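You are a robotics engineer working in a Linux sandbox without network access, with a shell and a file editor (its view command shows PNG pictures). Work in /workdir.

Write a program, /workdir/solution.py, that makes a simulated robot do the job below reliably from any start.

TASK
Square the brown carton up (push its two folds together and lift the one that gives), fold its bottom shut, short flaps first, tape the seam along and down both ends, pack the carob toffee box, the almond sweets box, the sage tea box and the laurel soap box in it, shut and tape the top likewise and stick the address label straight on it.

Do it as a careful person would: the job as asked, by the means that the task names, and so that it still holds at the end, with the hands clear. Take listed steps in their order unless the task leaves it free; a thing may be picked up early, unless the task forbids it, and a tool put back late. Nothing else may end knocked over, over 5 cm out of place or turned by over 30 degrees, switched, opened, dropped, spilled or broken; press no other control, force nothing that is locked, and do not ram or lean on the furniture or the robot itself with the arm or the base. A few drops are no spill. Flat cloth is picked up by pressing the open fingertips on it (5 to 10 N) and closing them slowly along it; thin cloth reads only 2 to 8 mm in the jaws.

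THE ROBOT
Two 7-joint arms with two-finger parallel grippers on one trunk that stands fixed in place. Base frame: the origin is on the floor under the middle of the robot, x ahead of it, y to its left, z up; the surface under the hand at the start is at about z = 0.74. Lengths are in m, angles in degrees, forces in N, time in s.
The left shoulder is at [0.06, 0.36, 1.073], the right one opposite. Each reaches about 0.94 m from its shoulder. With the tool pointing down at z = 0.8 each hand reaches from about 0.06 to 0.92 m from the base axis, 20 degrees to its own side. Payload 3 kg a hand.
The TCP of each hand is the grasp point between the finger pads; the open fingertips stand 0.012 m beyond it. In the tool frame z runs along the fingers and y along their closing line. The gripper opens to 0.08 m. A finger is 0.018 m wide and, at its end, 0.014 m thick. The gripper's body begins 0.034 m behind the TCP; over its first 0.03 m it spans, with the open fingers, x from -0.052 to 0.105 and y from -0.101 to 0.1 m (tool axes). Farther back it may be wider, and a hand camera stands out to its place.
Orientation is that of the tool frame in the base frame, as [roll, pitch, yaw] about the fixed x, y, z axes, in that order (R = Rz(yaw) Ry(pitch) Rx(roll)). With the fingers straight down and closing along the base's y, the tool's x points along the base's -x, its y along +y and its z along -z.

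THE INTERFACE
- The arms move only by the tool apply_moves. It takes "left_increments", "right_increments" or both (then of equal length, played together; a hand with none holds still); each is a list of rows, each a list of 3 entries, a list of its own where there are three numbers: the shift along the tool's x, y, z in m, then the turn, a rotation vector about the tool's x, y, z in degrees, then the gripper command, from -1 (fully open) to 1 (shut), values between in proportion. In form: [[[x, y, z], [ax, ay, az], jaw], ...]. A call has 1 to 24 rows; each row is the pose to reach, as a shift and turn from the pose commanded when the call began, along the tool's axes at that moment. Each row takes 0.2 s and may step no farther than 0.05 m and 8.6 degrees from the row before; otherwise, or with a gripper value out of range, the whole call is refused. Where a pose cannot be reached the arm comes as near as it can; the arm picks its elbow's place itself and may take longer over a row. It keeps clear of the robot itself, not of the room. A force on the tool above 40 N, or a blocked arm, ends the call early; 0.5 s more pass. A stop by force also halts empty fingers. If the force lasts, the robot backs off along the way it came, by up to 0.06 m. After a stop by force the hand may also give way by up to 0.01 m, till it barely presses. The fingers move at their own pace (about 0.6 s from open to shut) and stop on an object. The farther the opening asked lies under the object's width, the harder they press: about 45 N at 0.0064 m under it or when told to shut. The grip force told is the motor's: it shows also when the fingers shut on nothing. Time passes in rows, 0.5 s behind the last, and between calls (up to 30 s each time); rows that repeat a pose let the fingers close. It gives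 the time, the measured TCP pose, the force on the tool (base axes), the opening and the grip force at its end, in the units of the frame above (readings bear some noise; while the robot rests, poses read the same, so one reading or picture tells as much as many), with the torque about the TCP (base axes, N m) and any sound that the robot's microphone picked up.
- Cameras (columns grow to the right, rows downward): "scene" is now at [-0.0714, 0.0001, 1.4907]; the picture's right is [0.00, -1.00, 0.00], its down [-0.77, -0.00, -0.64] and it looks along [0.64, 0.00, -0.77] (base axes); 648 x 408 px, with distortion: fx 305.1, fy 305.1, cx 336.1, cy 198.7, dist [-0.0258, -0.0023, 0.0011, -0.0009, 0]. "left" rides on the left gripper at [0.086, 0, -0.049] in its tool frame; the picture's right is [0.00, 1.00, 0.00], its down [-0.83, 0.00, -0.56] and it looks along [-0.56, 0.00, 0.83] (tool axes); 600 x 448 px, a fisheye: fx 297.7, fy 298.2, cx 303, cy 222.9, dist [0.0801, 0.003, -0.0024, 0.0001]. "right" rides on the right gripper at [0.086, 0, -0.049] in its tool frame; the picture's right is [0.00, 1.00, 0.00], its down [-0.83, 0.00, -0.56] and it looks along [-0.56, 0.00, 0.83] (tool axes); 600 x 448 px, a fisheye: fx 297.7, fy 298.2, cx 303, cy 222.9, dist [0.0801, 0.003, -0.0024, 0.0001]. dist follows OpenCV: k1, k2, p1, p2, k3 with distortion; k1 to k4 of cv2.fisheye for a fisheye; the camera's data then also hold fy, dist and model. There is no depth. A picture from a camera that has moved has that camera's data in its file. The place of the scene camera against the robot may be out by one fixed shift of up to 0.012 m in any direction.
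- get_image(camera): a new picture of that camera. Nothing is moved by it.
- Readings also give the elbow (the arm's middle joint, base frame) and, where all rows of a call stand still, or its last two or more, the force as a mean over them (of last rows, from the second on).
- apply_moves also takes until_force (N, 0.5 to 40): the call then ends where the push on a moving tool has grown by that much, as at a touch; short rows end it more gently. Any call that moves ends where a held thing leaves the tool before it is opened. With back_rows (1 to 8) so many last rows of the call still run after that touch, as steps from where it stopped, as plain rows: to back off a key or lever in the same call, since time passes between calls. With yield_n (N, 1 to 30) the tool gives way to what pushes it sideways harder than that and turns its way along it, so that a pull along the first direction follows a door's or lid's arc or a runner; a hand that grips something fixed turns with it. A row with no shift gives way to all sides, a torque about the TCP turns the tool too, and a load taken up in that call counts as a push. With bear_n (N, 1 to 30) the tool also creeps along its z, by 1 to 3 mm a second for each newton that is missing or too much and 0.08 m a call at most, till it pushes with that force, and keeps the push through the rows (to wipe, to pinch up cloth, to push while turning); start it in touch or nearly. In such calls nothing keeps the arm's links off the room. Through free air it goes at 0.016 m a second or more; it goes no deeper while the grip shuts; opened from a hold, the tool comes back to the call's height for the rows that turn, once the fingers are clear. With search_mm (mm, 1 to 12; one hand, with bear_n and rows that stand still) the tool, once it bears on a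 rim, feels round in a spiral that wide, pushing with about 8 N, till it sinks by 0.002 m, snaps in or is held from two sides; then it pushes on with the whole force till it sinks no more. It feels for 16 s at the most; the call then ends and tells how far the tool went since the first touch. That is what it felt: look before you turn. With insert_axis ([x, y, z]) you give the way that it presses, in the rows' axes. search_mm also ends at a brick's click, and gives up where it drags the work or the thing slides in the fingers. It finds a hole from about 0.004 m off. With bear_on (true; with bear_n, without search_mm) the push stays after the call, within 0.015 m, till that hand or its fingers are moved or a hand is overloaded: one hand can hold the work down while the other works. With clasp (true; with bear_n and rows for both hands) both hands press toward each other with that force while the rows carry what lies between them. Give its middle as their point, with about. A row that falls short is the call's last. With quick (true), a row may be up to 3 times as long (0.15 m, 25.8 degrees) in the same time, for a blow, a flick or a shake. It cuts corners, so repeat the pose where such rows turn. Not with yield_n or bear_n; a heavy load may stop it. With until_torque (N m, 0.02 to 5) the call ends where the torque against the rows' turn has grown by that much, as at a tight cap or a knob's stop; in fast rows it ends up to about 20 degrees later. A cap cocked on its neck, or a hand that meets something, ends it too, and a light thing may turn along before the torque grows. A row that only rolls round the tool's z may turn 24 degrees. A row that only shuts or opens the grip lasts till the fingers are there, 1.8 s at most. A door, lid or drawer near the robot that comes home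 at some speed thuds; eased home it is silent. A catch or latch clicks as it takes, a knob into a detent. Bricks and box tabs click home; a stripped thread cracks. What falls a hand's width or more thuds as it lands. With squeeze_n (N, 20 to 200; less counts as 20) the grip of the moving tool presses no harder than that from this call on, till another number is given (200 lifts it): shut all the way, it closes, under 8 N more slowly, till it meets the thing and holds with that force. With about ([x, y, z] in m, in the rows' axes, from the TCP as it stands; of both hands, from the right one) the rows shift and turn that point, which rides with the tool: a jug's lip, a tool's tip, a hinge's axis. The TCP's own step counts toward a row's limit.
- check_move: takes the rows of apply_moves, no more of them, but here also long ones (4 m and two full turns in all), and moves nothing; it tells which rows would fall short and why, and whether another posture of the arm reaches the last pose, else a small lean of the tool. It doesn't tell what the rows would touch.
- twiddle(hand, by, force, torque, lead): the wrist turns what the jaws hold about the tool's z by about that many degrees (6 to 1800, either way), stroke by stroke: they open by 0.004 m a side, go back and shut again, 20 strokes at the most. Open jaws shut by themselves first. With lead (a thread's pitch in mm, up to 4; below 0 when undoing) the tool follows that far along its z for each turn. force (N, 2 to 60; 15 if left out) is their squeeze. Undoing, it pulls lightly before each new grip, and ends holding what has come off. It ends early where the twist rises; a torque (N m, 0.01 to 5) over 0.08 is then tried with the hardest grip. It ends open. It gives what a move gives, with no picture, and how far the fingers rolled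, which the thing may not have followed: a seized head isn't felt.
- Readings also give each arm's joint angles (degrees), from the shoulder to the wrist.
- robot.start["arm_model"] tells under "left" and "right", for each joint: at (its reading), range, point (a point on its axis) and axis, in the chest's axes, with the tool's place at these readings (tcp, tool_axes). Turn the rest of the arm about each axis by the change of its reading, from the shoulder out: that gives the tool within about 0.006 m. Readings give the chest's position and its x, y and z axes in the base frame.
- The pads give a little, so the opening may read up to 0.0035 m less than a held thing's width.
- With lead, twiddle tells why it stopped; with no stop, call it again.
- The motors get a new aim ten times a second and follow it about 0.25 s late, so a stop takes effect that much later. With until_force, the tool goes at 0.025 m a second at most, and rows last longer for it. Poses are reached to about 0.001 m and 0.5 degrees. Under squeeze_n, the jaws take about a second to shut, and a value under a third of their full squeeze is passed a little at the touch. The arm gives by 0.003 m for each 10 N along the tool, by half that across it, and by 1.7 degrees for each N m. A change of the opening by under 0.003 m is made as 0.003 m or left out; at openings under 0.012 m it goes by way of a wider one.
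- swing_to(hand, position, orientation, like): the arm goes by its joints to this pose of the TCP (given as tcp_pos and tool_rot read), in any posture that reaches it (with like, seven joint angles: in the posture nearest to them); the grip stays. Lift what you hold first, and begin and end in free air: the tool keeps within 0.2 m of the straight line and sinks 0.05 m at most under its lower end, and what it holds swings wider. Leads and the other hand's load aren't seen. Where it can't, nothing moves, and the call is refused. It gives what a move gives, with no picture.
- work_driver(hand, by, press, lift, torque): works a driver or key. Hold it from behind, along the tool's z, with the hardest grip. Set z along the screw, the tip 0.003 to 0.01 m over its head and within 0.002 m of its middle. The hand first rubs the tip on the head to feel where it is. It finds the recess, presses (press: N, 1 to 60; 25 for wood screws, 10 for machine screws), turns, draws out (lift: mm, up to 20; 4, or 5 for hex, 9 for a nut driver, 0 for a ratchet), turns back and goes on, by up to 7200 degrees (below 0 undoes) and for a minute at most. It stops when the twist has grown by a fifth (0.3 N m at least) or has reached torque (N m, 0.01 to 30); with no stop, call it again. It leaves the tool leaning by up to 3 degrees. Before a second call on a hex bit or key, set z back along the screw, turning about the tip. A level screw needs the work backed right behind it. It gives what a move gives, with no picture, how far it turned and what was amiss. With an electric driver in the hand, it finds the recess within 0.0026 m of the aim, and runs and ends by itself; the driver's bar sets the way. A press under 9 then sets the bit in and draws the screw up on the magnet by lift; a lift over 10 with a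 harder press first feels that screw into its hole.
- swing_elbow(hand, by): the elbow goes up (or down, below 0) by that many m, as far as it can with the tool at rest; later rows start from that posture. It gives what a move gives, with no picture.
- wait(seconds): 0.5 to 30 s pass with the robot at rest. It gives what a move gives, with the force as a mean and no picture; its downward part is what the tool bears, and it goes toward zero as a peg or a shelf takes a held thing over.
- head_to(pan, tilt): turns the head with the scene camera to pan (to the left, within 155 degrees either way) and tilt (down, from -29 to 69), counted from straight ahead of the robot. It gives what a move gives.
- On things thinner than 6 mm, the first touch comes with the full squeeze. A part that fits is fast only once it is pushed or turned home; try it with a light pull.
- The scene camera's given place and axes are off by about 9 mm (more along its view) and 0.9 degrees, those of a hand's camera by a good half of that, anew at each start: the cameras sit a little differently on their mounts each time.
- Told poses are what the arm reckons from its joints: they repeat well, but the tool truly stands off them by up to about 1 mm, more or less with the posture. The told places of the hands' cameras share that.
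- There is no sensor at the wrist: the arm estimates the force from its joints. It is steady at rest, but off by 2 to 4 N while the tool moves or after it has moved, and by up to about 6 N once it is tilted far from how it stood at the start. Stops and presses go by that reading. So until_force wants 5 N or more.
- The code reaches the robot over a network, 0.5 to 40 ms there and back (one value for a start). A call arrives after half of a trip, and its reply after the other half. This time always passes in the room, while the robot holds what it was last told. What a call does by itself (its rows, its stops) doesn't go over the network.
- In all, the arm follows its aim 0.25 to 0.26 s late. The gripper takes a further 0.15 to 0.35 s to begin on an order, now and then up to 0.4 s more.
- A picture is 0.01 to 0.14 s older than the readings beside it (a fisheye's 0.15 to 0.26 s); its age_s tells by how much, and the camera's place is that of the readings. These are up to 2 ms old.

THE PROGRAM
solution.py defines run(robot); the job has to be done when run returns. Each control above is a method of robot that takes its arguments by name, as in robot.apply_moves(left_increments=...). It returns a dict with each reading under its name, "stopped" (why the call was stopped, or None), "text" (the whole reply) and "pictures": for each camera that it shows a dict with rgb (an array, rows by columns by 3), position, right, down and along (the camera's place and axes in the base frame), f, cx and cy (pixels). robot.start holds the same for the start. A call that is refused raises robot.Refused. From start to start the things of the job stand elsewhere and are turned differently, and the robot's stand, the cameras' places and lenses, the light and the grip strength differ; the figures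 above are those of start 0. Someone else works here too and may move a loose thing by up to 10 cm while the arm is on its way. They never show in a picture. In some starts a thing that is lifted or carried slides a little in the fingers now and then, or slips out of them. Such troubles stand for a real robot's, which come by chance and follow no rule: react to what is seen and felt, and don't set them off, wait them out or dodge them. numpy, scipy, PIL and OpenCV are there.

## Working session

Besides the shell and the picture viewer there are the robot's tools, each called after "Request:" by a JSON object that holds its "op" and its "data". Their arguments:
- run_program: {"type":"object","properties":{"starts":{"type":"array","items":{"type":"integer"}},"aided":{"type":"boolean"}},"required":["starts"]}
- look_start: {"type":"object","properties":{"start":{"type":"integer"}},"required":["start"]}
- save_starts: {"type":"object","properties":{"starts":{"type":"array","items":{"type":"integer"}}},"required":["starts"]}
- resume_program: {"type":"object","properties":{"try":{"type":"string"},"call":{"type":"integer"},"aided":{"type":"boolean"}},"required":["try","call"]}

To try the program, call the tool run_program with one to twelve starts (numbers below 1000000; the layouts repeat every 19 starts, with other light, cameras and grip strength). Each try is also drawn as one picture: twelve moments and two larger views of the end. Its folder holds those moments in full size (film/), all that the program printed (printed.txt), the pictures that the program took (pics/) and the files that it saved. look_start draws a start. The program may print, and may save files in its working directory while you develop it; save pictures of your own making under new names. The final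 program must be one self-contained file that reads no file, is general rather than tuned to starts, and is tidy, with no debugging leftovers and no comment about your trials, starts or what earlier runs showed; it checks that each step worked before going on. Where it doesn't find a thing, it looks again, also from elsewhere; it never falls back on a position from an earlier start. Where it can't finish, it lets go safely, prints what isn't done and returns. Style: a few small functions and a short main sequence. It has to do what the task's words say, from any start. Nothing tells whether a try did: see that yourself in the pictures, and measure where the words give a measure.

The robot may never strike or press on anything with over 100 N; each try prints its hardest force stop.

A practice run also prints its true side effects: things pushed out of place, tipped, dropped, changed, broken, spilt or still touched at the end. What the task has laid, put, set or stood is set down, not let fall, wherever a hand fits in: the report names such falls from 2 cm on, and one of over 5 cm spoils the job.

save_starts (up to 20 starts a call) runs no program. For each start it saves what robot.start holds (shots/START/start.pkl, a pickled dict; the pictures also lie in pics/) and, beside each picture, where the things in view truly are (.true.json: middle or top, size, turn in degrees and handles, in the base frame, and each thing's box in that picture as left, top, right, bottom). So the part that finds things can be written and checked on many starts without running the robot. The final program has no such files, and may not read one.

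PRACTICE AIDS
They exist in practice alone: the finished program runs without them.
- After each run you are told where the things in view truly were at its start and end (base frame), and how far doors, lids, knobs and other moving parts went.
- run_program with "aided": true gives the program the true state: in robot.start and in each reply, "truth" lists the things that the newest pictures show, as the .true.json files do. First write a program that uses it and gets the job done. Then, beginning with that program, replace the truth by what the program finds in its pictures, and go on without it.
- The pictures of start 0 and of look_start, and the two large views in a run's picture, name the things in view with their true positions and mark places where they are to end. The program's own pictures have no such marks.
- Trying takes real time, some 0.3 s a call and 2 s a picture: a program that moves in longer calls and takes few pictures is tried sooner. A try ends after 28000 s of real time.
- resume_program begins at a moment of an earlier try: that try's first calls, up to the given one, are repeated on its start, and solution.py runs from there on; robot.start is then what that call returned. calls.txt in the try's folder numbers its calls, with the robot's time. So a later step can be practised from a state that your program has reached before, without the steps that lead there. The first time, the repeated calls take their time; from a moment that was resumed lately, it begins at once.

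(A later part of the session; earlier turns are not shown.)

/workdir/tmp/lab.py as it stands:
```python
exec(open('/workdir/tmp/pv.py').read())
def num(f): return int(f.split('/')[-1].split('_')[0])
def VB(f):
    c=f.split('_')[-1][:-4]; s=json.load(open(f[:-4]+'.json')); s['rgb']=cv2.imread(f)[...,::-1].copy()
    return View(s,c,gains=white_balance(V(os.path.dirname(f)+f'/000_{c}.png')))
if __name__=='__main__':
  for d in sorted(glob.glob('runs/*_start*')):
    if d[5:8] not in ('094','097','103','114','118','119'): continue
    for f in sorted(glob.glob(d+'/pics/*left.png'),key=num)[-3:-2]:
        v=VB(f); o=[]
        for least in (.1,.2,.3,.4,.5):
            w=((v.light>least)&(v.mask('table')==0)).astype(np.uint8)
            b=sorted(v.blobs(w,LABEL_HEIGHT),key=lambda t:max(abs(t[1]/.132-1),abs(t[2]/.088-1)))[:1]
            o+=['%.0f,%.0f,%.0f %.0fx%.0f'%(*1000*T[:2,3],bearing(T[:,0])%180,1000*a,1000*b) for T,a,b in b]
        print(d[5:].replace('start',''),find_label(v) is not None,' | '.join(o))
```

View /workdir/tmp/a.jpg

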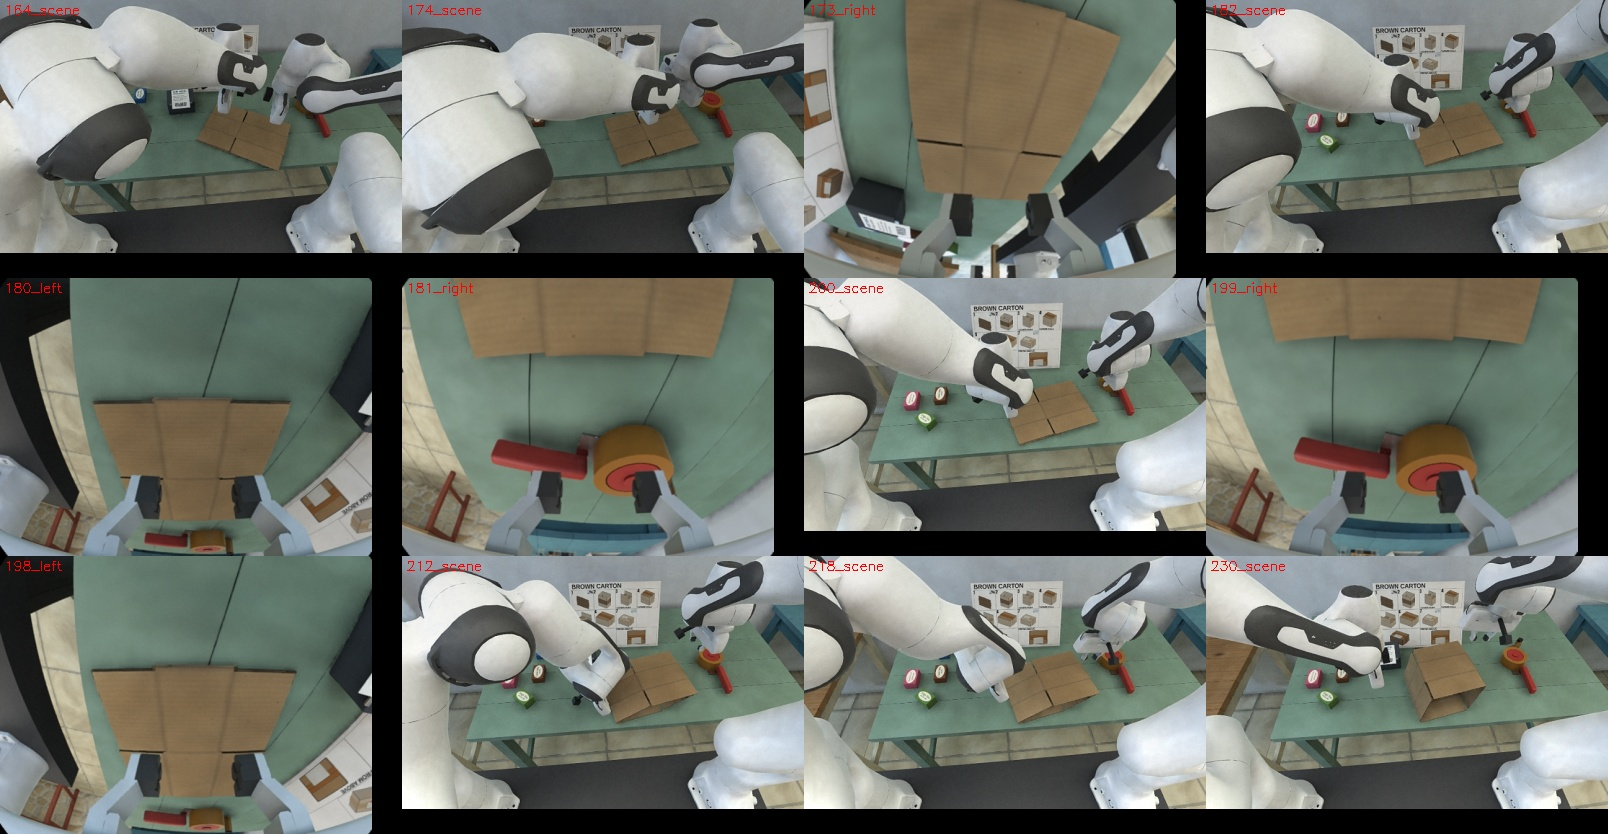

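Request:
{"op": "run_program", "data": {"starts": [169,171,172,173,174,175,176,177,178,179,180,185]}}

```text
start 169: the program ran to its end; ended at 1048 s after 662 calls; force stops 0; side effects: none; picture: runs/133_start169/film.png
truly, at the start (base frame, m): brown carton middle [0.445, -0.275, 0.742], turned -10.0 degrees; carob toffee box middle [0.316, -0.119, 0.756], turned -73.0 degrees; brown carton inside top [0.439, -0.314, 0.818], turned -10.0 degrees; almond sweets box middle [0.314, 0.08, 0.758], turned -41.0 degrees; sage tea box middle [0.409, -0.029, 0.76], turned -81.0 degrees; laurel soap box middle [0.425, 0.098, 0.755], turned 120.0 degrees; address label middle [0.558, -0.043, 0.815], turned -103.0 degrees; label feeder middle [0.583, -0.049, 0.777], turned -103.0 degrees; red tape gun middle [0.512, -0.633, 0.769], turned 11.0 degrees; brown carton front bottom flap middle [0.431, -0.358, 0.742], turned to 0.0 degrees (shut 90.0, open 0.0); brown carton left bottom flap middle [0.407, -0.35, 0.748], turned to 0.0 degrees (shut 90.0, open 0.0); brown carton back bottom flap middle [0.579, -0.383, 0.751], turned to 0.0 degrees (shut 90.0, open 0.0); brown carton left wall middle [0.421, -0.271, 0.748], turned to 2.0 degrees (shut 90.0, open 0.0); brown carton back top flap middle [0.607, -0.218, 0.751], turned to 0.0 degrees (shut 90.0, open 0.0); brown carton front top flap middle [0.46, -0.193, 0.742], turned to 0.0 degrees (shut 90.0, open 0.0); brown carton back wall middle [0.593, -0.301, 0.751], turned to 178.0 degrees (shut 90.0, open 0.0)
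truly, at the end (base frame, m): brown carton middle [0.373, -0.229, 0.787], turned 45.0 degrees; address label middle [0.454, -0.307, 0.835], turned 136.0 degrees; brown carton back top flap middle [0.459, -0.307, 0.833], turned to 90.3 degrees (shut 90.0, open 0.0); brown carton left top flap middle [0.383, -0.325, 0.829], turned to 89.9 degrees (shut 90.0, open 0.0); red tape gun middle [0.517, -0.63, 0.769], turned 13.0 degrees; brown carton back wall middle [0.485, -0.334, 0.787], turned to 92.5 degrees (shut 90.0, open 0.0); brown carton left wall middle [0.357, -0.353, 0.787], turned to 87.5 degrees (shut 90.0, open 0.0); brown carton front top flap middle [0.4, -0.256, 0.833], turned to 90.2 degrees (shut 90.0, open 0.0); brown carton right top flap middle [0.476, -0.238, 0.829], turned to 89.9 degrees (shut 90.0, open 0.0)
truly, parts that move: brown carton front bottom flap turns from 90 (shut) to 0 (open) degrees: 0 at the start, -45.2 to 90.3 on the way, 90.1 at the end; brown carton left bottom flap turns from 90 (shut) to 0 (open) degrees: 0 at the start, -0.6 to 105.9 on the way, 89.7 at the end; brown carton back bottom flap turns from 90 (shut) to 0 (open) degrees: 0 at the start, -45.5 to 90.3 on the way, 90 at the end; brown carton left wall turns from 90 (shut) to 0 (open) degrees: 2 at the start, 2 to 134 on the way, 87.5 at the end; brown carton back top flap turns from 90 (shut) to 0 (open) degrees: 0 at the start, -64.5 to 90.3 on the way, 90.3 at the end; brown carton front top flap turns from 90 (shut) to 0 (open) degrees: 0 at the start, -61.4 to 90.3 on the way, 90.2 at the end; brown carton back wall turns from 90 (shut) to 0 (open) degrees: 178 at the start, 46 to 178 on the way, 92.5 at the end; brown carton left top flap turns from 90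 (shut) to 0 (open) degrees: 0 at the start, 0 to 92.2 on the way, 89.9 at the end

start 171: the program ran to its end; ended at 1110 s after 720 calls; force stops 0; side effects: none; picture: runs/133_start171/film.png
truly, at the start (base frame, m): brown carton middle [0.557, -0.233, 0.742], turned -113.0 degrees; carob toffee box middle [0.452, -0.058, 0.756], turned -88.0 degrees; brown carton inside top [0.52, -0.218, 0.818], turned -113.0 degrees; almond sweets box middle [0.396, 0.173, 0.758], turned 113.0 degrees; sage tea box middle [0.393, 0.041, 0.76], turned 93.0 degrees; laurel soap box middle [0.5, 0.209, 0.755], turned 101.0 degrees; address label middle [0.648, 0.0, 0.815], turned -116.0 degrees; brown carton back wall middle [0.498, -0.371, 0.751], turned to 178.0 degrees (shut 90.0, open 0.0); brown carton back top flap middle [0.576, -0.404, 0.751], turned to 0.0 degrees (shut 90.0, open 0.0); brown carton back bottom flap middle [0.421, -0.339, 0.751], turned to 0.0 degrees (shut 90.0, open 0.0); brown carton left wall middle [0.566, -0.21, 0.748], turned to 2.0 degrees (shut 90.0, open 0.0); label feeder middle [0.671, -0.011, 0.777], turned -116.0 degrees; brown carton front top flap middle [0.634, -0.266, 0.742], turned to 0.0 degrees (shut 90.0, open 0.0); brown carton front bottom flap middle [0.479, -0.201, 0.742], turned to 0.0 degrees (shut 90.0, open 0.0); brown carton left top flap middle [0.64, -0.241, 0.748], turned to 0.0 degrees (shut 90.0, open 0.0); brown carton left bottom flap middle [0.493, -0.179, 0.748], turned to 0.0 degrees (shut 90.0, open 0.0)
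truly, at the end (base frame, m): brown carton middle [0.407, -0.16, 0.787], turned 37.0 degrees; address label middle [0.478, -0.251, 0.835], turned 128.0 degrees; red tape gun middle [0.548, -0.635, 0.769], turned -7.0 degrees; brown carton back top flap middle [0.482, -0.249, 0.833], turned to 90.2 degrees (shut 90.0, open 0.0); brown carton left top flap middle [0.404, -0.257, 0.829], turned to 89.9 degrees (shut 90.0, open 0.0); brown carton back wall middle [0.505, -0.279, 0.787], turned to 92.5 degrees (shut 90.0, open 0.0); brown carton left wall middle [0.375, -0.281, 0.787], turned to 87.5 degrees (shut 90.0, open 0.0); brown carton front top flap middle [0.43, -0.191, 0.833], turned to 90.2 degrees (shut 90.0, open 0.0)
truly, parts that move: brown carton back wall turns from 90 (shut) to 0 (open) degrees: 178 at the start, 46.5 to 178 on the way, 92.5 at the end; brown carton back top flap turns from 90 (shut) to 0 (open) degrees: 0 at the start, -65.3 to 90.3 on the way, 90.2 at the end; brown carton back bottom flap turns from 90 (shut) to 0 (open) degrees: 0 at the start, -45.4 to 90.3 on the way, 90 at the end; brown carton left wall turns from 90 (shut) to 0 (open) degrees: 2 at the start, 2 to 133.5 on the way, 87.5 at the end; brown carton front top flap turns from 90 (shut) to 0 (open) degrees: 0 at the start, -61.8 to 90.2 on the way, 90.2 at the end; brown carton front bottom flap turns from 90 (shut) to 0 (open) degrees: 0 at the start, -45.3 to 90.3 on the way, 90.1 at the end; brown carton left top flap turns from 90 (shut) to 0 (open) degrees: 0 at the start, -0.7 to 91.6 on the way, 89.9 at the end; brown carton left bottom flap turns from 90 (shut) to 0 (open) degrees: 0 at the start, -0.1 to 107.1 on the way, 89.7 at the end
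a move was stopped (stopped in row 4 (left hand): the held thing left the tool; the commanded pose is now the measured one)
the carob toffee box is not in the hand
a move was stopped (stopped in row 7 (left hand): the held thing left the tool; the commanded pose is now the measured one)

start 172: the program ran to its end; ended at 1118 s after 712 calls; force stops 0; side effects: none; picture: runs/133_start172/film.png
truly, at the start (base frame, m): brown carton middle [0.614, -0.239, 0.742], turned -81.0 degrees; carob toffee box middle [0.423, -0.016, 0.756], turned -120.0 degrees; brown carton inside top [0.575, -0.245, 0.818], turned -81.0 degrees; almond sweets box middle [0.442, 0.165, 0.758], turned -138.0 degrees; sage tea box middle [0.55, -0.044, 0.76], turned -77.0 degrees; laurel soap box middle [0.436, -0.267, 0.755], turned -50.0 degrees; address label middle [0.669, -0.047, 0.815], turned -91.0 degrees; brown carton back bottom flap middle [0.555, -0.4, 0.751], turned to 0.0 degrees (shut 90.0, open 0.0); brown carton back wall middle [0.638, -0.387, 0.751], turned to 178.0 degrees (shut 90.0, open 0.0); brown carton front bottom flap middle [0.531, -0.252, 0.742], turned to 0.0 degrees (shut 90.0, open 0.0); brown carton left bottom flap middle [0.531, -0.227, 0.748], turned to 0.0 degrees (shut 90.0, open 0.0); brown carton back top flap middle [0.721, -0.373, 0.751], turned to 0.0 degrees (shut 90.0, open 0.0); brown carton left wall middle [0.61, -0.214, 0.748], turned to 2.0 degrees (shut 90.0, open 0.0); label feeder middle [0.695, -0.048, 0.777], turned -91.0 degrees; red tape gun middle [0.573, -0.595, 0.769], turned -10.0 degrees; brown carton front top flap middle [0.697, -0.225, 0.742], turned to 0.0 degrees (shut 90.0, open 0.0)
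truly, at the end (base frame, m): brown carton middle [0.411, -0.196, 0.787], turned 36.0 degrees; address label middle [0.484, -0.283, 0.835], turned 128.0 degrees; brown carton back top flap middle [0.485, -0.285, 0.833], turned to 90.2 degrees (shut 90.0, open 0.0); brown carton left top flap middle [0.407, -0.293, 0.829], turned to 89.9 degrees (shut 90.0, open 0.0); red tape gun middle [0.577, -0.595, 0.769], turned -9.0 degrees; brown carton back wall middle [0.507, -0.316, 0.787], turned to 92.5 degrees (shut 90.0, open 0.0); brown carton left wall middle [0.377, -0.317, 0.787], turned to 87.5 degrees (shut 90.0, open 0.0); brown carton front top flap middle [0.434, -0.227, 0.833], turned to 90.2 degrees (shut 90.0, open 0.0); brown carton right top flap middle [0.511, -0.22, 0.829], turned to 89.9 degrees (shut 90.0, open 0.0)
truly, parts that move: brown carton back bottom flap turns from 90 (shut) to 0 (open) degrees: 0 at the start, -45.4 to 90.3 on the way, 90 at the end; brown carton back wall turns from 90 (shut) to 0 (open) degrees: 178 at the start, 45.7 to 178 on the way, 92.5 at the end; brown carton front bottom flap turns from 90 (shut) to 0 (open) degrees: 0 at the start, -45.1 to 90.3 on the way, 90 at the end; brown carton left bottom flap turns from 90 (shut) to 0 (open) degrees: 0 at the start, -0.5 to 107.5 on the way, 89.7 at the end; brown carton back top flap turns from 90 (shut) to 0 (open) degrees: 0 at the start, -66.5 to 90.2 on the way, 90.2 at the end; brown carton left wall turns from 90 (shut) to 0 (open) degrees: 2 at the start, 2 to 134.3 on the way, 87.5 at the end; brown carton front top flap turns from 90 (shut) to 0 (open) degrees: 0 at the start, -60.6 to 90.3 on the way, 90.2 at the end; brown carton left top flap turns from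 90 (shut) to 0 (open) degrees: 0 at the start, 0 to 93.1 on the way, 89.9 at the end
the almond sweets box is not in the hand

start 173: the program ran to its end; ended at 1054 s after 664 calls; force stops 0; side effects: none; picture: runs/133_start173/film.png
truly, at the start (base frame, m): brown carton middle [0.405, -0.175, 0.742], turned -90.0 degrees; carob toffee box middle [0.333, -0.025, 0.756], turned -179.0 degrees; brown carton inside top [0.365, -0.175, 0.818], turned -90.0 degrees; almond sweets box middle [0.368, 0.108, 0.758], turned 166.0 degrees; sage tea box middle [0.503, -0.034, 0.76], turned -175.0 degrees; laurel soap box middle [0.39, 0.211, 0.755], turned 57.0 degrees; address label middle [0.535, 0.08, 0.815], turned -90.0 degrees; brown carton back top flap middle [0.489, -0.325, 0.751], turned to 0.0 degrees (shut 90.0, open 0.0); leaflet middle [0.809, -0.25, 0.873], turned -90.0 degrees; brown carton front top flap middle [0.489, -0.175, 0.742], turned to 0.0 degrees (shut 90.0, open 0.0); brown carton back wall middle [0.405, -0.325, 0.751], turned to 178.0 degrees (shut 90.0, open 0.0); brown carton left top flap middle [0.485, -0.15, 0.748], turned to 0.0 degrees (shut 90.0, open 0.0); label feeder middle [0.561, 0.08, 0.777], turned -90.0 degrees; red tape gun middle [0.444, -0.556, 0.769], turned 10.0 degrees; brown carton left wall middle [0.405, -0.15, 0.748], turned to 2.0 degrees (shut 90.0, open 0.0); brown carton back bottom flap middle [0.321, -0.325, 0.751], turned to 0.0 degrees (shut 90.0, open 0.0)
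truly, at the end (base frame, m): brown carton middle [0.396, -0.114, 0.787], turned 39.0 degrees; address label middle [0.474, -0.199, 0.835], turned 130.0 degrees; red tape gun middle [0.449, -0.553, 0.769], turned 11.0 degrees; brown carton back top flap middle [0.474, -0.199, 0.833], turned to 90.2 degrees (shut 90.0, open 0.0); brown carton left top flap middle [0.397, -0.211, 0.829], turned to 89.9 degrees (shut 90.0, open 0.0); brown carton back wall middle [0.498, -0.229, 0.787], turned to 92.5 degrees (shut 90.0, open 0.0)
truly, parts that move: brown carton back top flap turns from 90 (shut) to 0 (open) degrees: 0 at the start, -65.9 to 90.3 on the way, 90.2 at the end; brown carton front top flap turns from 90 (shut) to 0 (open) degrees: 0 at the start, -61.4 to 90.3 on the way, 90.2 at the end; brown carton back wall turns from 90 (shut) to 0 (open) degrees: 178 at the start, 46.2 to 178 on the way, 92.5 at the end; brown carton left top flap turns from 90 (shut) to 0 (open) degrees: 0 at the start, 0 to 94.2 on the way, 89.9 at the end; brown carton left wall turns from 90 (shut) to 0 (open) degrees: 2 at the start, 2 to 133.8 on the way, 87.5 at the end; brown carton back bottom flap turns from 90 (shut) to 0 (open) degrees: 0 at the start, -45.6 to 90.3 on the way, 90 at the end; brown carton front bottom flap turns from 90 (shut) to 0 (open) degrees: 0 at the start, -45.3 to 90.3 on the way, 90 at the end; brown carton left bottom flap turns from 90 (shut) to 0 (open) degrees: 0 at the start, -0.4 to 107.5 on the way, 89.7 at the end

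start 174: the program ran to its end; ended at 1111 s after 708 calls; force stops 0; side effects: none; picture: runs/133_start174/film.png
truly, at the start (base frame, m): brown carton middle [0.405, -0.175, 0.742], turned -90.0 degrees; carob toffee box middle [0.282, -0.033, 0.756], turned -5.0 degrees; brown carton inside top [0.365, -0.175, 0.818], turned -90.0 degrees; almond sweets box middle [0.29, 0.152, 0.758], turned -76.0 degrees; sage tea box middle [0.442, 0.012, 0.76], turned -52.0 degrees; laurel soap box middle [0.468, 0.212, 0.755], turned -92.0 degrees; address label middle [0.535, 0.08, 0.815], turned -90.0 degrees; label feeder middle [0.561, 0.08, 0.777], turned -90.0 degrees; brown carton back top flap middle [0.489, -0.325, 0.751], turned to 0.0 degrees (shut 90.0, open 0.0); brown carton front top flap middle [0.489, -0.175, 0.742], turned to 0.0 degrees (shut 90.0, open 0.0); brown carton left top flap middle [0.485, -0.15, 0.748], turned to 0.0 degrees (shut 90.0, open 0.0); brown carton back wall middle [0.405, -0.325, 0.751], turned to 178.0 degrees (shut 90.0, open 0.0); leaflet middle [0.809, -0.25, 0.873], turned -90.0 degrees; brown carton left wall middle [0.405, -0.15, 0.748], turned to 2.0 degrees (shut 90.0, open 0.0); brown carton back bottom flap middle [0.321, -0.325, 0.751], turned to 0.0 degrees (shut 90.0, open 0.0); brown carton left bottom flap middle [0.325, -0.15, 0.748], turned to 0.0 degrees (shut 90.0, open 0.0)
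truly, at the end (base frame, m): brown carton middle [0.381, -0.16, 0.787], turned 43.0 degrees; address label middle [0.464, -0.24, 0.835], turned 132.0 degrees; red tape gun middle [0.448, -0.553, 0.769], turned 11.0 degrees; brown carton back top flap middle [0.464, -0.241, 0.833], turned to 90.2 degrees (shut 90.0, open 0.0); brown carton left top flap middle [0.387, -0.257, 0.829], turned to 89.9 degrees (shut 90.0, open 0.0); brown carton back wall middle [0.49, -0.269, 0.787], turned to 92.5 degrees (shut 90.0, open 0.0); brown carton left wall middle [0.36, -0.284, 0.787], turned to 87.5 degrees (shut 90.0, open 0.0); brown carton front top flap middle [0.407, -0.188, 0.833], turned to 90.2 degrees (shut 90.0, open 0.0)
truly, parts that move: brown carton back top flap turns from 90 (shut) to 0 (open) degrees: 0 at the start, -68.3 to 90.2 on the way, 90.2 at the end; brown carton front top flap turns from 90 (shut) to 0 (open) degrees: 0 at the start, -61.2 to 90.3 on the way, 90.2 at the end; brown carton left top flap turns from 90 (shut) to 0 (open) degrees: 0 at the start, 0 to 91 on the way, 89.9 at the end; brown carton back wall turns from 90 (shut) to 0 (open) degrees: 178 at the start, 46.1 to 178 on the way, 92.5 at the end; brown carton left wall turns from 90 (shut) to 0 (open) degrees: 2 at the start, 2 to 133.9 on the way, 87.5 at the end; brown carton back bottom flap turns from 90 (shut) to 0 (open) degrees: 0 at the start, -45.3 to 90.3 on the way, 90 at the end; brown carton left bottom flap turns from 90 (shut) to 0 (open) degrees: 0 at the start, -0.1 to 107.7 on the way, 89.7 at the end; brown carton front bottom flap turns from 90 (shut) to 0 (open) degrees: 0 at the start, -45 to 90.3 on the way, 90 at the end
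a move was stopped (stopped in row 5 (right hand): the held thing left the tool; the commanded pose is now the measured one)

start 175: the program ran to its end; ended at 1086 s after 680 calls; force stops 0; side effects: none; picture: runs/133_start175/film.png
truly, at the start (base frame, m): brown carton middle [0.405, -0.125, 0.742], turned -90.0 degrees; carob toffee box middle [0.296, 0.278, 0.756], turned 166.0 degrees; brown carton inside top [0.365, -0.125, 0.818], turned -90.0 degrees; almond sweets box middle [0.301, 0.123, 0.758], turned -172.0 degrees; sage tea box middle [0.426, 0.055, 0.76], turned -107.0 degrees; laurel soap box middle [0.419, 0.171, 0.755], turned 22.0 degrees; address label middle [0.535, 0.13, 0.815], turned -90.0 degrees; label feeder middle [0.561, 0.13, 0.777], turned -90.0 degrees; brown carton back top flap middle [0.489, -0.275, 0.751], turned to 0.0 degrees (shut 90.0, open 0.0); brown carton front top flap middle [0.489, -0.125, 0.742], turned to 0.0 degrees (shut 90.0, open 0.0); brown carton left top flap middle [0.485, -0.1, 0.748], turned to 0.0 degrees (shut 90.0, open 0.0); brown carton back wall middle [0.405, -0.275, 0.751], turned to 178.0 degrees (shut 90.0, open 0.0); brown carton left wall middle [0.405, -0.1, 0.748], turned to 2.0 degrees (shut 90.0, open 0.0); leaflet middle [0.809, -0.2, 0.873], turned -90.0 degrees; brown carton back bottom flap middle [0.321, -0.275, 0.751], turned to 0.0 degrees (shut 90.0, open 0.0); brown carton left bottom flap middle [0.325, -0.1, 0.748], turned to 0.0 degrees (shut 90.0, open 0.0)
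truly, at the end (base frame, m): brown carton middle [0.412, -0.094, 0.787], turned 37.0 degrees; address label middle [0.487, -0.18, 0.835], turned 127.0 degrees; red tape gun middle [0.45, -0.507, 0.769], turned 12.0 degrees; brown carton back top flap middle [0.486, -0.182, 0.833], turned to 90.3 degrees (shut 90.0, open 0.0); brown carton left top flap middle [0.408, -0.19, 0.829], turned to 89.9 degrees (shut 90.0, open 0.0)
truly, parts that move: brown carton back top flap turns from 90 (shut) to 0 (open) degrees: 0 at the start, -67.6 to 90.3 on the way, 90.3 at the end; brown carton front top flap turns from 90 (shut) to 0 (open) degrees: 0 at the start, -69.9 to 90.3 on the way, 90.2 at the end; brown carton left top flap turns from 90 (shut) to 0 (open) degrees: 0 at the start, 0 to 91.7 on the way, 89.9 at the end; brown carton back wall turns from 90 (shut) to 0 (open) degrees: 178 at the start, 46.6 to 178 on the way, 92.5 at the end; brown carton left wall turns from 90 (shut) to 0 (open) degrees: 2 at the start, 2 to 133.4 on the way, 87.5 at the end; brown carton back bottom flap turns from 90 (shut) to 0 (open) degrees: 0 at the start, -45.5 to 90.3 on the way, 90 at the end; brown carton left bottom flap turns from 90 (shut) to 0 (open) degrees: 0 at the start, -0.3 to 105.5 on the way, 89.7 at the end; brown carton front bottom flap turns from 90 (shut) to 0 (open) degrees: 0 at the start, -45.2 to 90.3 on the way, 90 at the end

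start 176: the program ran to its end; ended at 1025 s after 661 calls; force stops 0; side effects: none; picture: runs/133_start176/film.png
truly, at the start (base frame, m): brown carton middle [0.362, -0.209, 0.742], turned -68.0 degrees; carob toffee box middle [0.306, 0.054, 0.756], turned 44.0 degrees; brown carton inside top [0.326, -0.223, 0.818], turned -68.0 degrees; almond sweets box middle [0.49, 0.23, 0.758], turned 71.0 degrees; sage tea box middle [0.429, -0.015, 0.76], turned 95.0 degrees; laurel soap box middle [0.456, 0.093, 0.755], turned 122.0 degrees; address label middle [0.593, 0.069, 0.815], turned -79.0 degrees; label feeder middle [0.619, 0.074, 0.777], turned -79.0 degrees; red tape gun middle [0.459, -0.529, 0.769], turned 6.0 degrees; brown carton right top flap middle [0.502, -0.341, 0.744], turned to -0.0 degrees (shut 90.0, open 0.0); brown carton back top flap middle [0.496, -0.316, 0.751], turned to 0.0 degrees (shut 90.0, open 0.0); brown carton back wall middle [0.419, -0.348, 0.751], turned to 178.0 degrees (shut 90.0, open 0.0); brown carton back bottom flap middle [0.341, -0.379, 0.751], turned to 0.0 degrees (shut 90.0, open 0.0); leaflet middle [0.828, -0.277, 0.873], turned -84.0 degrees; brown carton front top flap middle [0.44, -0.177, 0.742], turned to 0.0 degrees (shut 90.0, open 0.0); brown carton left top flap middle [0.427, -0.155, 0.748], turned to 0.0 degrees (shut 90.0, open 0.0)
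truly, at the end (base frame, m): brown carton middle [0.411, -0.112, 0.787], turned 42.0 degrees; address label middle [0.444, -0.143, 0.835], turned 130.0 degrees; red tape gun middle [0.461, -0.529, 0.769], turned 7.0 degrees; brown carton left top flap middle [0.416, -0.209, 0.829], turned to 89.9 degrees (shut 90.0, open 0.0); brown carton back top flap middle [0.493, -0.194, 0.833], turned to 90.3 degrees (shut 90.0, open 0.0)
truly, parts that move: brown carton right top flap turns from 90 (shut) to 0 (open) degrees: -0 at the start, -0 to 90 on the way, 90 at the end; brown carton back top flap turns from 90 (shut) to 0 (open) degrees: 0 at the start, -73.4 to 90.3 on the way, 90.3 at the end; brown carton back wall turns from 90 (shut) to 0 (open) degrees: 178 at the start, 46.9 to 178 on the way, 92.5 at the end; brown carton back bottom flap turns from 90 (shut) to 0 (open) degrees: 0 at the start, -45.5 to 90.3 on the way, 90 at the end; brown carton front top flap turns from 90 (shut) to 0 (open) degrees: 0 at the start, -59.8 to 90.3 on the way, 90.3 at the end; brown carton left top flap turns from 90 (shut) to 0 (open) degrees: 0 at the start, 0 to 92.8 on the way, 89.9 at the end; brown carton left wall turns from 90 (shut) to 0 (open) degrees: 2 at the start, 2 to 133.1 on the way, 87.5 at the end; brown carton left bottom flap turns from 90 (shut) to 0 (open) degrees: 0 at the start, -0.2 to 106.6 on the way, 89.7 at the end
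a move was stopped (stopped in row 12 (left hand): the held thing left the tool; the commanded pose is now the measured one)

start 177: the program ran to its end; ended at 1047 s after 660 calls; force stops 0; side effects: none; picture: runs/133_start177/film.png
truly, at the start (base frame, m): brown carton middle [0.59, -0.213, 0.742], turned -79.0 degrees; carob toffee box middle [0.449, 0.021, 0.756], turned -71.0 degrees; brown carton inside top [0.551, -0.221, 0.818], turned -79.0 degrees; almond sweets box middle [0.53, 0.2, 0.758], turned -133.0 degrees; sage tea box middle [0.613, -0.042, 0.76], turned 147.0 degrees; laurel soap box middle [0.554, 0.068, 0.755], turned -16.0 degrees; address label middle [0.75, -0.03, 0.815], turned -81.0 degrees; brown carton back bottom flap middle [0.536, -0.376, 0.751], turned to 0.0 degrees (shut 90.0, open 0.0); brown carton back wall middle [0.618, -0.36, 0.751], turned to 178.0 degrees (shut 90.0, open 0.0); brown carton back top flap middle [0.701, -0.344, 0.751], turned to 0.0 degrees (shut 90.0, open 0.0); label feeder middle [0.775, -0.026, 0.777], turned -81.0 degrees; red tape gun middle [0.61, -0.625, 0.769], turned -14.0 degrees; brown carton front bottom flap middle [0.507, -0.229, 0.742], turned to 0.0 degrees (shut 90.0, open 0.0); brown carton left bottom flap middle [0.507, -0.204, 0.748], turned to 0.0 degrees (shut 90.0, open 0.0); brown carton left wall middle [0.585, -0.189, 0.748], turned to 2.0 degrees (shut 90.0, open 0.0); brown carton left top flap middle [0.664, -0.173, 0.748], turned to 0.0 degrees (shut 90.0, open 0.0)
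truly, at the end (base frame, m): brown carton middle [0.459, -0.163, 0.787], turned 31.0 degrees; address label middle [0.488, -0.193, 0.835], turned 122.0 degrees; brown carton back top flap middle [0.524, -0.258, 0.833], turned to 90.2 degrees (shut 90.0, open 0.0); brown carton left top flap middle [0.447, -0.259, 0.829], turned to 89.9 degrees (shut 90.0, open 0.0); red tape gun middle [0.611, -0.625, 0.769], turned -13.0 degrees; brown carton back wall middle [0.544, -0.291, 0.787], turned to 92.3 degrees (shut 90.0, open 0.0); brown carton left wall middle [0.415, -0.28, 0.787], turned to 87.7 degrees (shut 90.0, open 0.0); brown carton front top flap middle [0.479, -0.195, 0.833], turned to 90.2 degrees (shut 90.0, open 0.0); brown carton right top flap middle [0.557, -0.195, 0.829], turned to 89.9 degrees (shut 90.0, open 0.0)
truly, parts that move: brown carton back bottom flap turns from 90 (shut) to 0 (open) degrees: 0 at the start, -45.5 to 90.3 on the way, 90 at the end; brown carton back wall turns from 90 (shut) to 0 (open) degrees: 178 at the start, 46.3 to 178 on the way, 92.3 at the end; brown carton back top flap turns from 90 (shut) to 0 (open) degrees: 0 at the start, -66.2 to 90.3 on the way, 90.2 at the end; brown carton front bottom flap turns from 90 (shut) to 0 (open) degrees: 0 at the start, -45.3 to 90.3 on the way, 90 at the end; brown carton left bottom flap turns from 90 (shut) to 0 (open) degrees: 0 at the start, 0 to 107.7 on the way, 89.7 at the end; brown carton left wall turns from 90 (shut) to 0 (open) degrees: 2 at the start, 2 to 133.7 on the way, 87.7 at the end; brown carton left top flap turns from 90 (shut) to 0 (open) degrees: 0 at the start, 0 to 91.7 on the way, 89.9 at the end; brown carton front top flap turns from 90 (shut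) to 0 (open) degrees: 0 at the start, -61.6 to 90.3 on the way, 90.2 at the end
the almond sweets box is not in the hand

start 178: the program ran to its end; ended at 1072 s after 688 calls; force stops 0; side effects: none; picture: runs/133_start178/film.png
truly, at the start (base frame, m): brown carton middle [0.586, -0.197, 0.742], turned 177.0 degrees; carob toffee box middle [0.38, 0.117, 0.756], turned -91.0 degrees; brown carton inside top [0.588, -0.158, 0.818], turned 177.0 degrees; almond sweets box middle [0.371, 0.218, 0.758], turned -93.0 degrees; sage tea box middle [0.556, 0.21, 0.76], turned 173.0 degrees; laurel soap box middle [0.469, 0.004, 0.755], turned -49.0 degrees; address label middle [0.635, 0.08, 0.815], turned -90.0 degrees; label feeder middle [0.661, 0.08, 0.777], turned -90.0 degrees; brown carton back top flap middle [0.432, -0.273, 0.751], turned to 0.0 degrees (shut 90.0, open 0.0); brown carton back wall middle [0.436, -0.189, 0.751], turned to 178.0 degrees (shut 90.0, open 0.0); brown carton front top flap middle [0.582, -0.281, 0.742], turned to 0.0 degrees (shut 90.0, open 0.0); brown carton left top flap middle [0.607, -0.278, 0.748], turned to 0.0 degrees (shut 90.0, open 0.0); brown carton left wall middle [0.611, -0.199, 0.748], turned to 2.0 degrees (shut 90.0, open 0.0); brown carton back bottom flap middle [0.441, -0.106, 0.751], turned to 0.0 degrees (shut 90.0, open 0.0); brown carton left bottom flap middle [0.615, -0.119, 0.748], turned to 0.0 degrees (shut 90.0, open 0.0); brown carton right bottom flap middle [0.416, -0.108, 0.744], turned to -0.0 degrees (shut 90.0, open 0.0)
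truly, at the end (base frame, m): brown carton middle [0.405, -0.092, 0.787], turned 41.0 degrees; address label middle [0.483, -0.177, 0.835], turned 130.0 degrees; red tape gun middle [0.548, -0.556, 0.769], turned 10.0 degrees
truly, parts that move: brown carton back top flap turns from 90 (shut) to 0 (open) degrees: 0 at the start, -64.6 to 90.3 on the way, 90.3 at the end; brown carton back wall turns from 90 (shut) to 0 (open) degrees: 178 at the start, 45.8 to 178 on the way, 92.4 at the end; brown carton front top flap turns from 90 (shut) to 0 (open) degrees: 0 at the start, -69.4 to 90.3 on the way, 90.2 at the end; brown carton left top flap turns from 90 (shut) to 0 (open) degrees: 0 at the start, 0 to 91.6 on the way, 89.9 at the end; brown carton left wall turns from 90 (shut) to 0 (open) degrees: 2 at the start, 2 to 134.2 on the way, 87.6 at the end; brown carton back bottom flap turns from 90 (shut) to 0 (open) degrees: 0 at the start, -45.7 to 90.3 on the way, 90 at the end; brown carton left bottom flap turns from 90 (shut) to 0 (open) degrees: 0 at the start, -0.1 to 108.3 on the way, 89.7 at the end; brown carton right bottom flap turns from 90 (shut) to 0 (open) degrees: -0 at the start, -0.1 to 108.3 on the way, 89.7 at the end
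a move was stopped (stopped in row 11 (right hand): the held thing left the tool; the commanded pose is now the measured one)

start 179: the program ran to its end; ended at 1097 s after 689 calls; force stops 0; side effects: none; picture: runs/133_start179/film.png
truly, at the start (base frame, m): brown carton middle [0.485, -0.14, 0.742], turned -119.0 degrees; carob toffee box middle [0.36, 0.062, 0.756], turned -75.0 degrees; brown carton inside top [0.451, -0.121, 0.818], turned -119.0 degrees; almond sweets box middle [0.424, 0.171, 0.758], turned 0.0 degrees; sage tea box middle [0.429, 0.303, 0.76], turned -130.0 degrees; laurel soap box middle [0.499, 0.069, 0.755], turned -133.0 degrees; address label middle [0.605, 0.061, 0.815], turned -87.0 degrees; label feeder middle [0.631, 0.063, 0.777], turned -87.0 degrees; brown carton left top flap middle [0.567, -0.157, 0.748], turned to 0.0 degrees (shut 90.0, open 0.0); brown carton front top flap middle [0.558, -0.181, 0.742], turned to 0.0 degrees (shut 90.0, open 0.0); leaflet middle [0.81, -0.104, 0.873], turned -91.0 degrees; brown carton back top flap middle [0.485, -0.312, 0.751], turned to 0.0 degrees (shut 90.0, open 0.0); brown carton left wall middle [0.497, -0.118, 0.748], turned to 2.0 degrees (shut 90.0, open 0.0); brown carton back wall middle [0.412, -0.271, 0.751], turned to 178.0 degrees (shut 90.0, open 0.0); brown carton left bottom flap middle [0.428, -0.079, 0.748], turned to 0.0 degrees (shut 90.0, open 0.0); brown carton front bottom flap middle [0.412, -0.099, 0.742], turned to 0.0 degrees (shut 90.0, open 0.0)
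truly, at the end (base frame, m): brown carton middle [0.392, -0.108, 0.787], turned 41.0 degrees; address label middle [0.47, -0.192, 0.836], turned 132.0 degrees; red tape gun middle [0.546, -0.531, 0.769], turned -3.0 degrees; brown carton back top flap middle [0.473, -0.19, 0.833], turned to 90.3 degrees (shut 90.0, open 0.0); brown carton left top flap middle [0.396, -0.204, 0.829], turned to 90.0 degrees (shut 90.0, open 0.0)
truly, parts that move: brown carton left top flap turns from 90 (shut) to 0 (open) degrees: 0 at the start, 0 to 93.8 on the way, 90 at the end; brown carton front top flap turns from 90 (shut) to 0 (open) degrees: 0 at the start, -62.9 to 90.3 on the way, 90.3 at the end; brown carton back top flap turns from 90 (shut) to 0 (open) degrees: 0 at the start, -66.1 to 90.3 on the way, 90.3 at the end; brown carton left wall turns from 90 (shut) to 0 (open) degrees: 2 at the start, 2 to 134.2 on the way, 87.5 at the end; brown carton back wall turns from 90 (shut) to 0 (open) degrees: 178 at the start, 45.8 to 178 on the way, 92.5 at the end; brown carton left bottom flap turns from 90 (shut) to 0 (open) degrees: 0 at the start, -0.4 to 107.7 on the way, 89.7 at the end; brown carton front bottom flap turns from 90 (shut) to 0 (open) degrees: 0 at the start, -45 to 90.3 on the way, 90 at the end; brown carton back bottom flap turns from 90 (shut) to 0 (open) degrees: 0 at the start, -45.2 to 90.3 on the way, 90 at the end
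the almond sweets box is not in the hand

start 180: the program ran to its end; ended at 1186 s after 747 calls; force stops 0; side effects: none; picture: runs/133_start180/film.png
truly, at the start (base frame, m): brown carton middle [0.385, -0.112, 0.742], turned -72.0 degrees; carob toffee box middle [0.375, 0.104, 0.756], turned 130.0 degrees; brown carton inside top [0.348, -0.124, 0.818], turned -72.0 degrees; almond sweets box middle [0.346, 0.261, 0.758], turned -72.0 degrees; sage tea box middle [0.552, 0.095, 0.76], turned 80.0 degrees; laurel soap box middle [0.452, 0.247, 0.755], turned 108.0 degrees; address label middle [0.586, 0.231, 0.815], turned -101.0 degrees; label feeder middle [0.612, 0.226, 0.777], turned -101.0 degrees; brown carton back top flap middle [0.512, -0.227, 0.751], turned to 0.0 degrees (shut 90.0, open 0.0); leaflet middle [0.817, -0.207, 0.873], turned -88.0 degrees; brown carton front top flap middle [0.465, -0.085, 0.742], turned to 0.0 degrees (shut 90.0, open 0.0); brown carton left top flap middle [0.453, -0.063, 0.748], turned to 0.0 degrees (shut 90.0, open 0.0); brown carton back wall middle [0.433, -0.254, 0.751], turned to 178.0 degrees (shut 90.0, open 0.0); brown carton left wall middle [0.377, -0.088, 0.748], turned to 2.0 degrees (shut 90.0, open 0.0); red tape gun middle [0.498, -0.414, 0.769], turned 27.0 degrees; brown carton back bottom flap middle [0.353, -0.28, 0.751], turned to 0.0 degrees (shut 90.0, open 0.0)
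truly, at the end (base frame, m): brown carton middle [0.389, -0.034, 0.787], turned 46.0 degrees; address label middle [0.421, -0.059, 0.835], turned 135.0 degrees; red tape gun middle [0.5, -0.412, 0.769], turned 27.0 degrees
truly, parts that move: brown carton back top flap turns from 90 (shut) to 0 (open) degrees: 0 at the start, -66.8 to 90.3 on the way, 90.3 at the end; brown carton front top flap turns from 90 (shut) to 0 (open) degrees: 0 at the start, -63.8 to 90.3 on the way, 90.3 at the end; brown carton left top flap turns from 90 (shut) to 0 (open) degrees: 0 at the start, 0 to 92.3 on the way, 90 at the end; brown carton back wall turns from 90 (shut) to 0 (open) degrees: 178 at the start, 46.5 to 178 on the way, 92.5 at the end; brown carton left wall turns from 90 (shut) to 0 (open) degrees: 2 at the start, 2 to 133.5 on the way, 87.5 at the end; brown carton back bottom flap turns from 90 (shut) to 0 (open) degrees: 0 at the start, -45.6 to 90.3 on the way, 90 at the end; brown carton left bottom flap turns from 90 (shut) to 0 (open) degrees: 0 at the start, -0.2 to 107.5 on the way, 89.7 at the end; brown carton front bottom flap turns from 90 (shut) to 0 (open) degrees: 0 at the start, -45.6 to 90.3 on the way, 90 at the end
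a move was stopped (fell short)

start 185: the program ran to its end; ended at 1176 s after 743 calls; force stops 1, the hardest at 40 N; side effects: none; picture: runs/133_start185/film.png
truly, at the start (base frame, m): brown carton middle [0.35, -0.18, 0.742], turned -91.0 degrees; carob toffee box middle [0.302, -0.003, 0.756], turned 175.0 degrees; brown carton inside top [0.31, -0.179, 0.818], turned -91.0 degrees; almond sweets box middle [0.3, 0.11, 0.758], turned 141.0 degrees; sage tea box middle [0.419, -0.008, 0.76], turned -133.0 degrees; laurel soap box middle [0.436, 0.149, 0.755], turned -95.0 degrees; address label middle [0.547, 0.091, 0.815], turned -108.0 degrees; label feeder middle [0.571, 0.083, 0.777], turned -108.0 degrees; leaflet middle [0.674, -0.242, 0.873], turned -102.0 degrees; brown carton back top flap middle [0.433, -0.33, 0.751], turned to 0.0 degrees (shut 90.0, open 0.0); brown carton back wall middle [0.349, -0.329, 0.751], turned to 178.0 degrees (shut 90.0, open 0.0); brown carton front top flap middle [0.434, -0.18, 0.742], turned to 0.0 degrees (shut 90.0, open 0.0); brown carton left top flap middle [0.43, -0.155, 0.748], turned to 0.0 degrees (shut 90.0, open 0.0); brown carton left wall middle [0.35, -0.154, 0.748], turned to 2.0 degrees (shut 90.0, open 0.0); brown carton back bottom flap middle [0.265, -0.329, 0.751], turned to 0.0 degrees (shut 90.0, open 0.0); brown carton front bottom flap middle [0.266, -0.179, 0.742], turned to 0.0 degrees (shut 90.0, open 0.0)
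truly, at the end (base frame, m): brown carton middle [0.282, -0.072, 0.787], turned 63.0 degrees; address label middle [0.387, -0.118, 0.835], turned 153.0 degrees; red tape gun middle [0.473, -0.646, 0.769], turned 12.0 degrees
truly, parts that move: brown carton back top flap turns from 90 (shut) to 0 (open) degrees: 0 at the start, -67.7 to 90.3 on the way, 90.3 at the end; brown carton back wall turns from 90 (shut) to 0 (open) degrees: 178 at the start, 46 to 178 on the way, 92.5 at the end; brown carton front top flap turns from 90 (shut) to 0 (open) degrees: 0 at the start, -67.9 to 90.3 on the way, 90.2 at the end; brown carton left top flap turns from 90 (shut) to 0 (open) degrees: 0 at the start, -1 to 93.2 on the way, 89.9 at the end; brown carton left wall turns from 90 (shut) to 0 (open) degrees: 2 at the start, 2 to 134 on the way, 87.5 at the end; brown carton back bottom flap turns from 90 (shut) to 0 (open) degrees: 0 at the start, -45.2 to 90.3 on the way, 90 at the end; brown carton front bottom flap turns from 90 (shut) to 0 (open) degrees: 0 at the start, -44.7 to 90.3 on the way, 90 at the end; brown carton left bottom flap turns from 90 (shut) to 0 (open) degrees: 0 at the start, -0.8 to 106.3 on the way, 89.7 at the end
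a move was stopped (stopped in row 5 (left hand): the held thing left the tool; the commanded pose is now the measured one)
a move was stopped (stopped in row 7 (left hand): the held thing left the tool; the commanded pose is now the measured one)
a move was stopped (stopped in row 5 (right hand): the force on the tool passed its limit at 40 N (the readings are from after the stop); the commanded pose is now the measured one)
a move was stopped (stopped in row 3 (right hand): the held thing left the tool; the commanded pose is now the measured one)
```

```bash
cd /workdir && cat tmp/ver.py
```

```text
exec(open('/workdir/tmp/lab.py').read().split("if __name__")[0])
END={152:(.418,-.148,35),153:(.376,-.183,45),154:(.394,-.105,41),155:(.415,-.146,38),156:(.371,-.113,46),145:(.408,-.095,37),146:(.39,-.149,41),166:(.299,-.044,55),148:(.405,-.218,38),149:(.35,-.133,50),150:(.384,-.223,42)}
def crop(f,p,size,txt):
    v=V(f); i=cv2.imread(f); c=v.pixels(p); r=int(v.lens[0,0]*size/np.linalg.norm(v.pose[:3,3]-p))
    i=cv2.resize(cv2.getRectSubPix(i,(2*r,2*r),tuple(map(float,c))),(290,290),interpolation=cv2.INTER_CUBIC)
    cv2.putText(i,txt+' '+f.split('/')[-1][:5],(2,13),0,.48,(0,0,255),1); return i
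def sheet(run,starts,out):
    rows=[]
    for s in starts:
        x,y,a=END[s]; C=level(x,y,.787,a)@pose(-.0765*Y); mid=C[:3,3]
        fs=sorted(glob.glob(f'runs/{run}_start{s}/pics/*.png'),key=num); sc=[f for f in fs if 'scene' in f]
        dbl=[b for a_,b in zip(sc,sc[1:]) if num(b)==num(a_)+1 and num(b)>100]
        eye=lambda f:np.array(json.load(open(f[:-4]+'.json'))['position'])
        mids=[f for f in fs if num(dbl[0])<num(f)<num(dbl[-1]) and 'scene' not in f]
        def boxes(f):
            v=VB(f); g=placed(C,[[u,w,.025] for u in np.linspace(-.09,.09,40) for w in np.linspace(-.06,.06,30)]); return min(v.sample(v.mask(n),g).sum() for n in ('laurel soap box','almond sweets box'))*(eye(f)[2]-.8)/np.linalg.norm(eye(f)-mid)
        trip=[f for f in mids if 'left' in f and f.replace('%03d_left'%num(f),'%03d_right'%(num(f)+1)) in fs]
        cand=[g for f in trip[-6:] for g in (f,f.replace('%03d_left'%num(f),'%03d_right'%(num(f)+1)))]
        late=[f for f in fs if num(f)>=num(dbl[-1])-2]
        row=[crop(dbl[0],mid+.09*Z,.16,f'{s} bottom'),crop(max(cand,key=boxes),mid+.02*Z,.14,'inside'),crop(sc[-1],mid,.15,'end')]
        for sg in (1,-1):
            p=placed(C,[sg*.1,0,0]); n=sg*C[:3,0]
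            def good(f):
                j=json.load(open(f[:-4]+'.json')); d=unit(p-j['position']); return -d@n if d@j['along']>.78 else -2
            row.append(crop(max(late+mids[-24:],key=lambda f:good(f)-.35*(f not in late)),p,.11,'wall%d'%sg))
        row.append(crop(fs[-1],mid,.16,'last'))
        rows.append(np.hstack(row))
    cv2.imwrite(out,np.vstack(rows))
if __name__=='__main__':
    k=int(sys.argv[1]); sheet('129',list(END)[6*k:6*k+6],f'tmp/v{k}.jpg')
```

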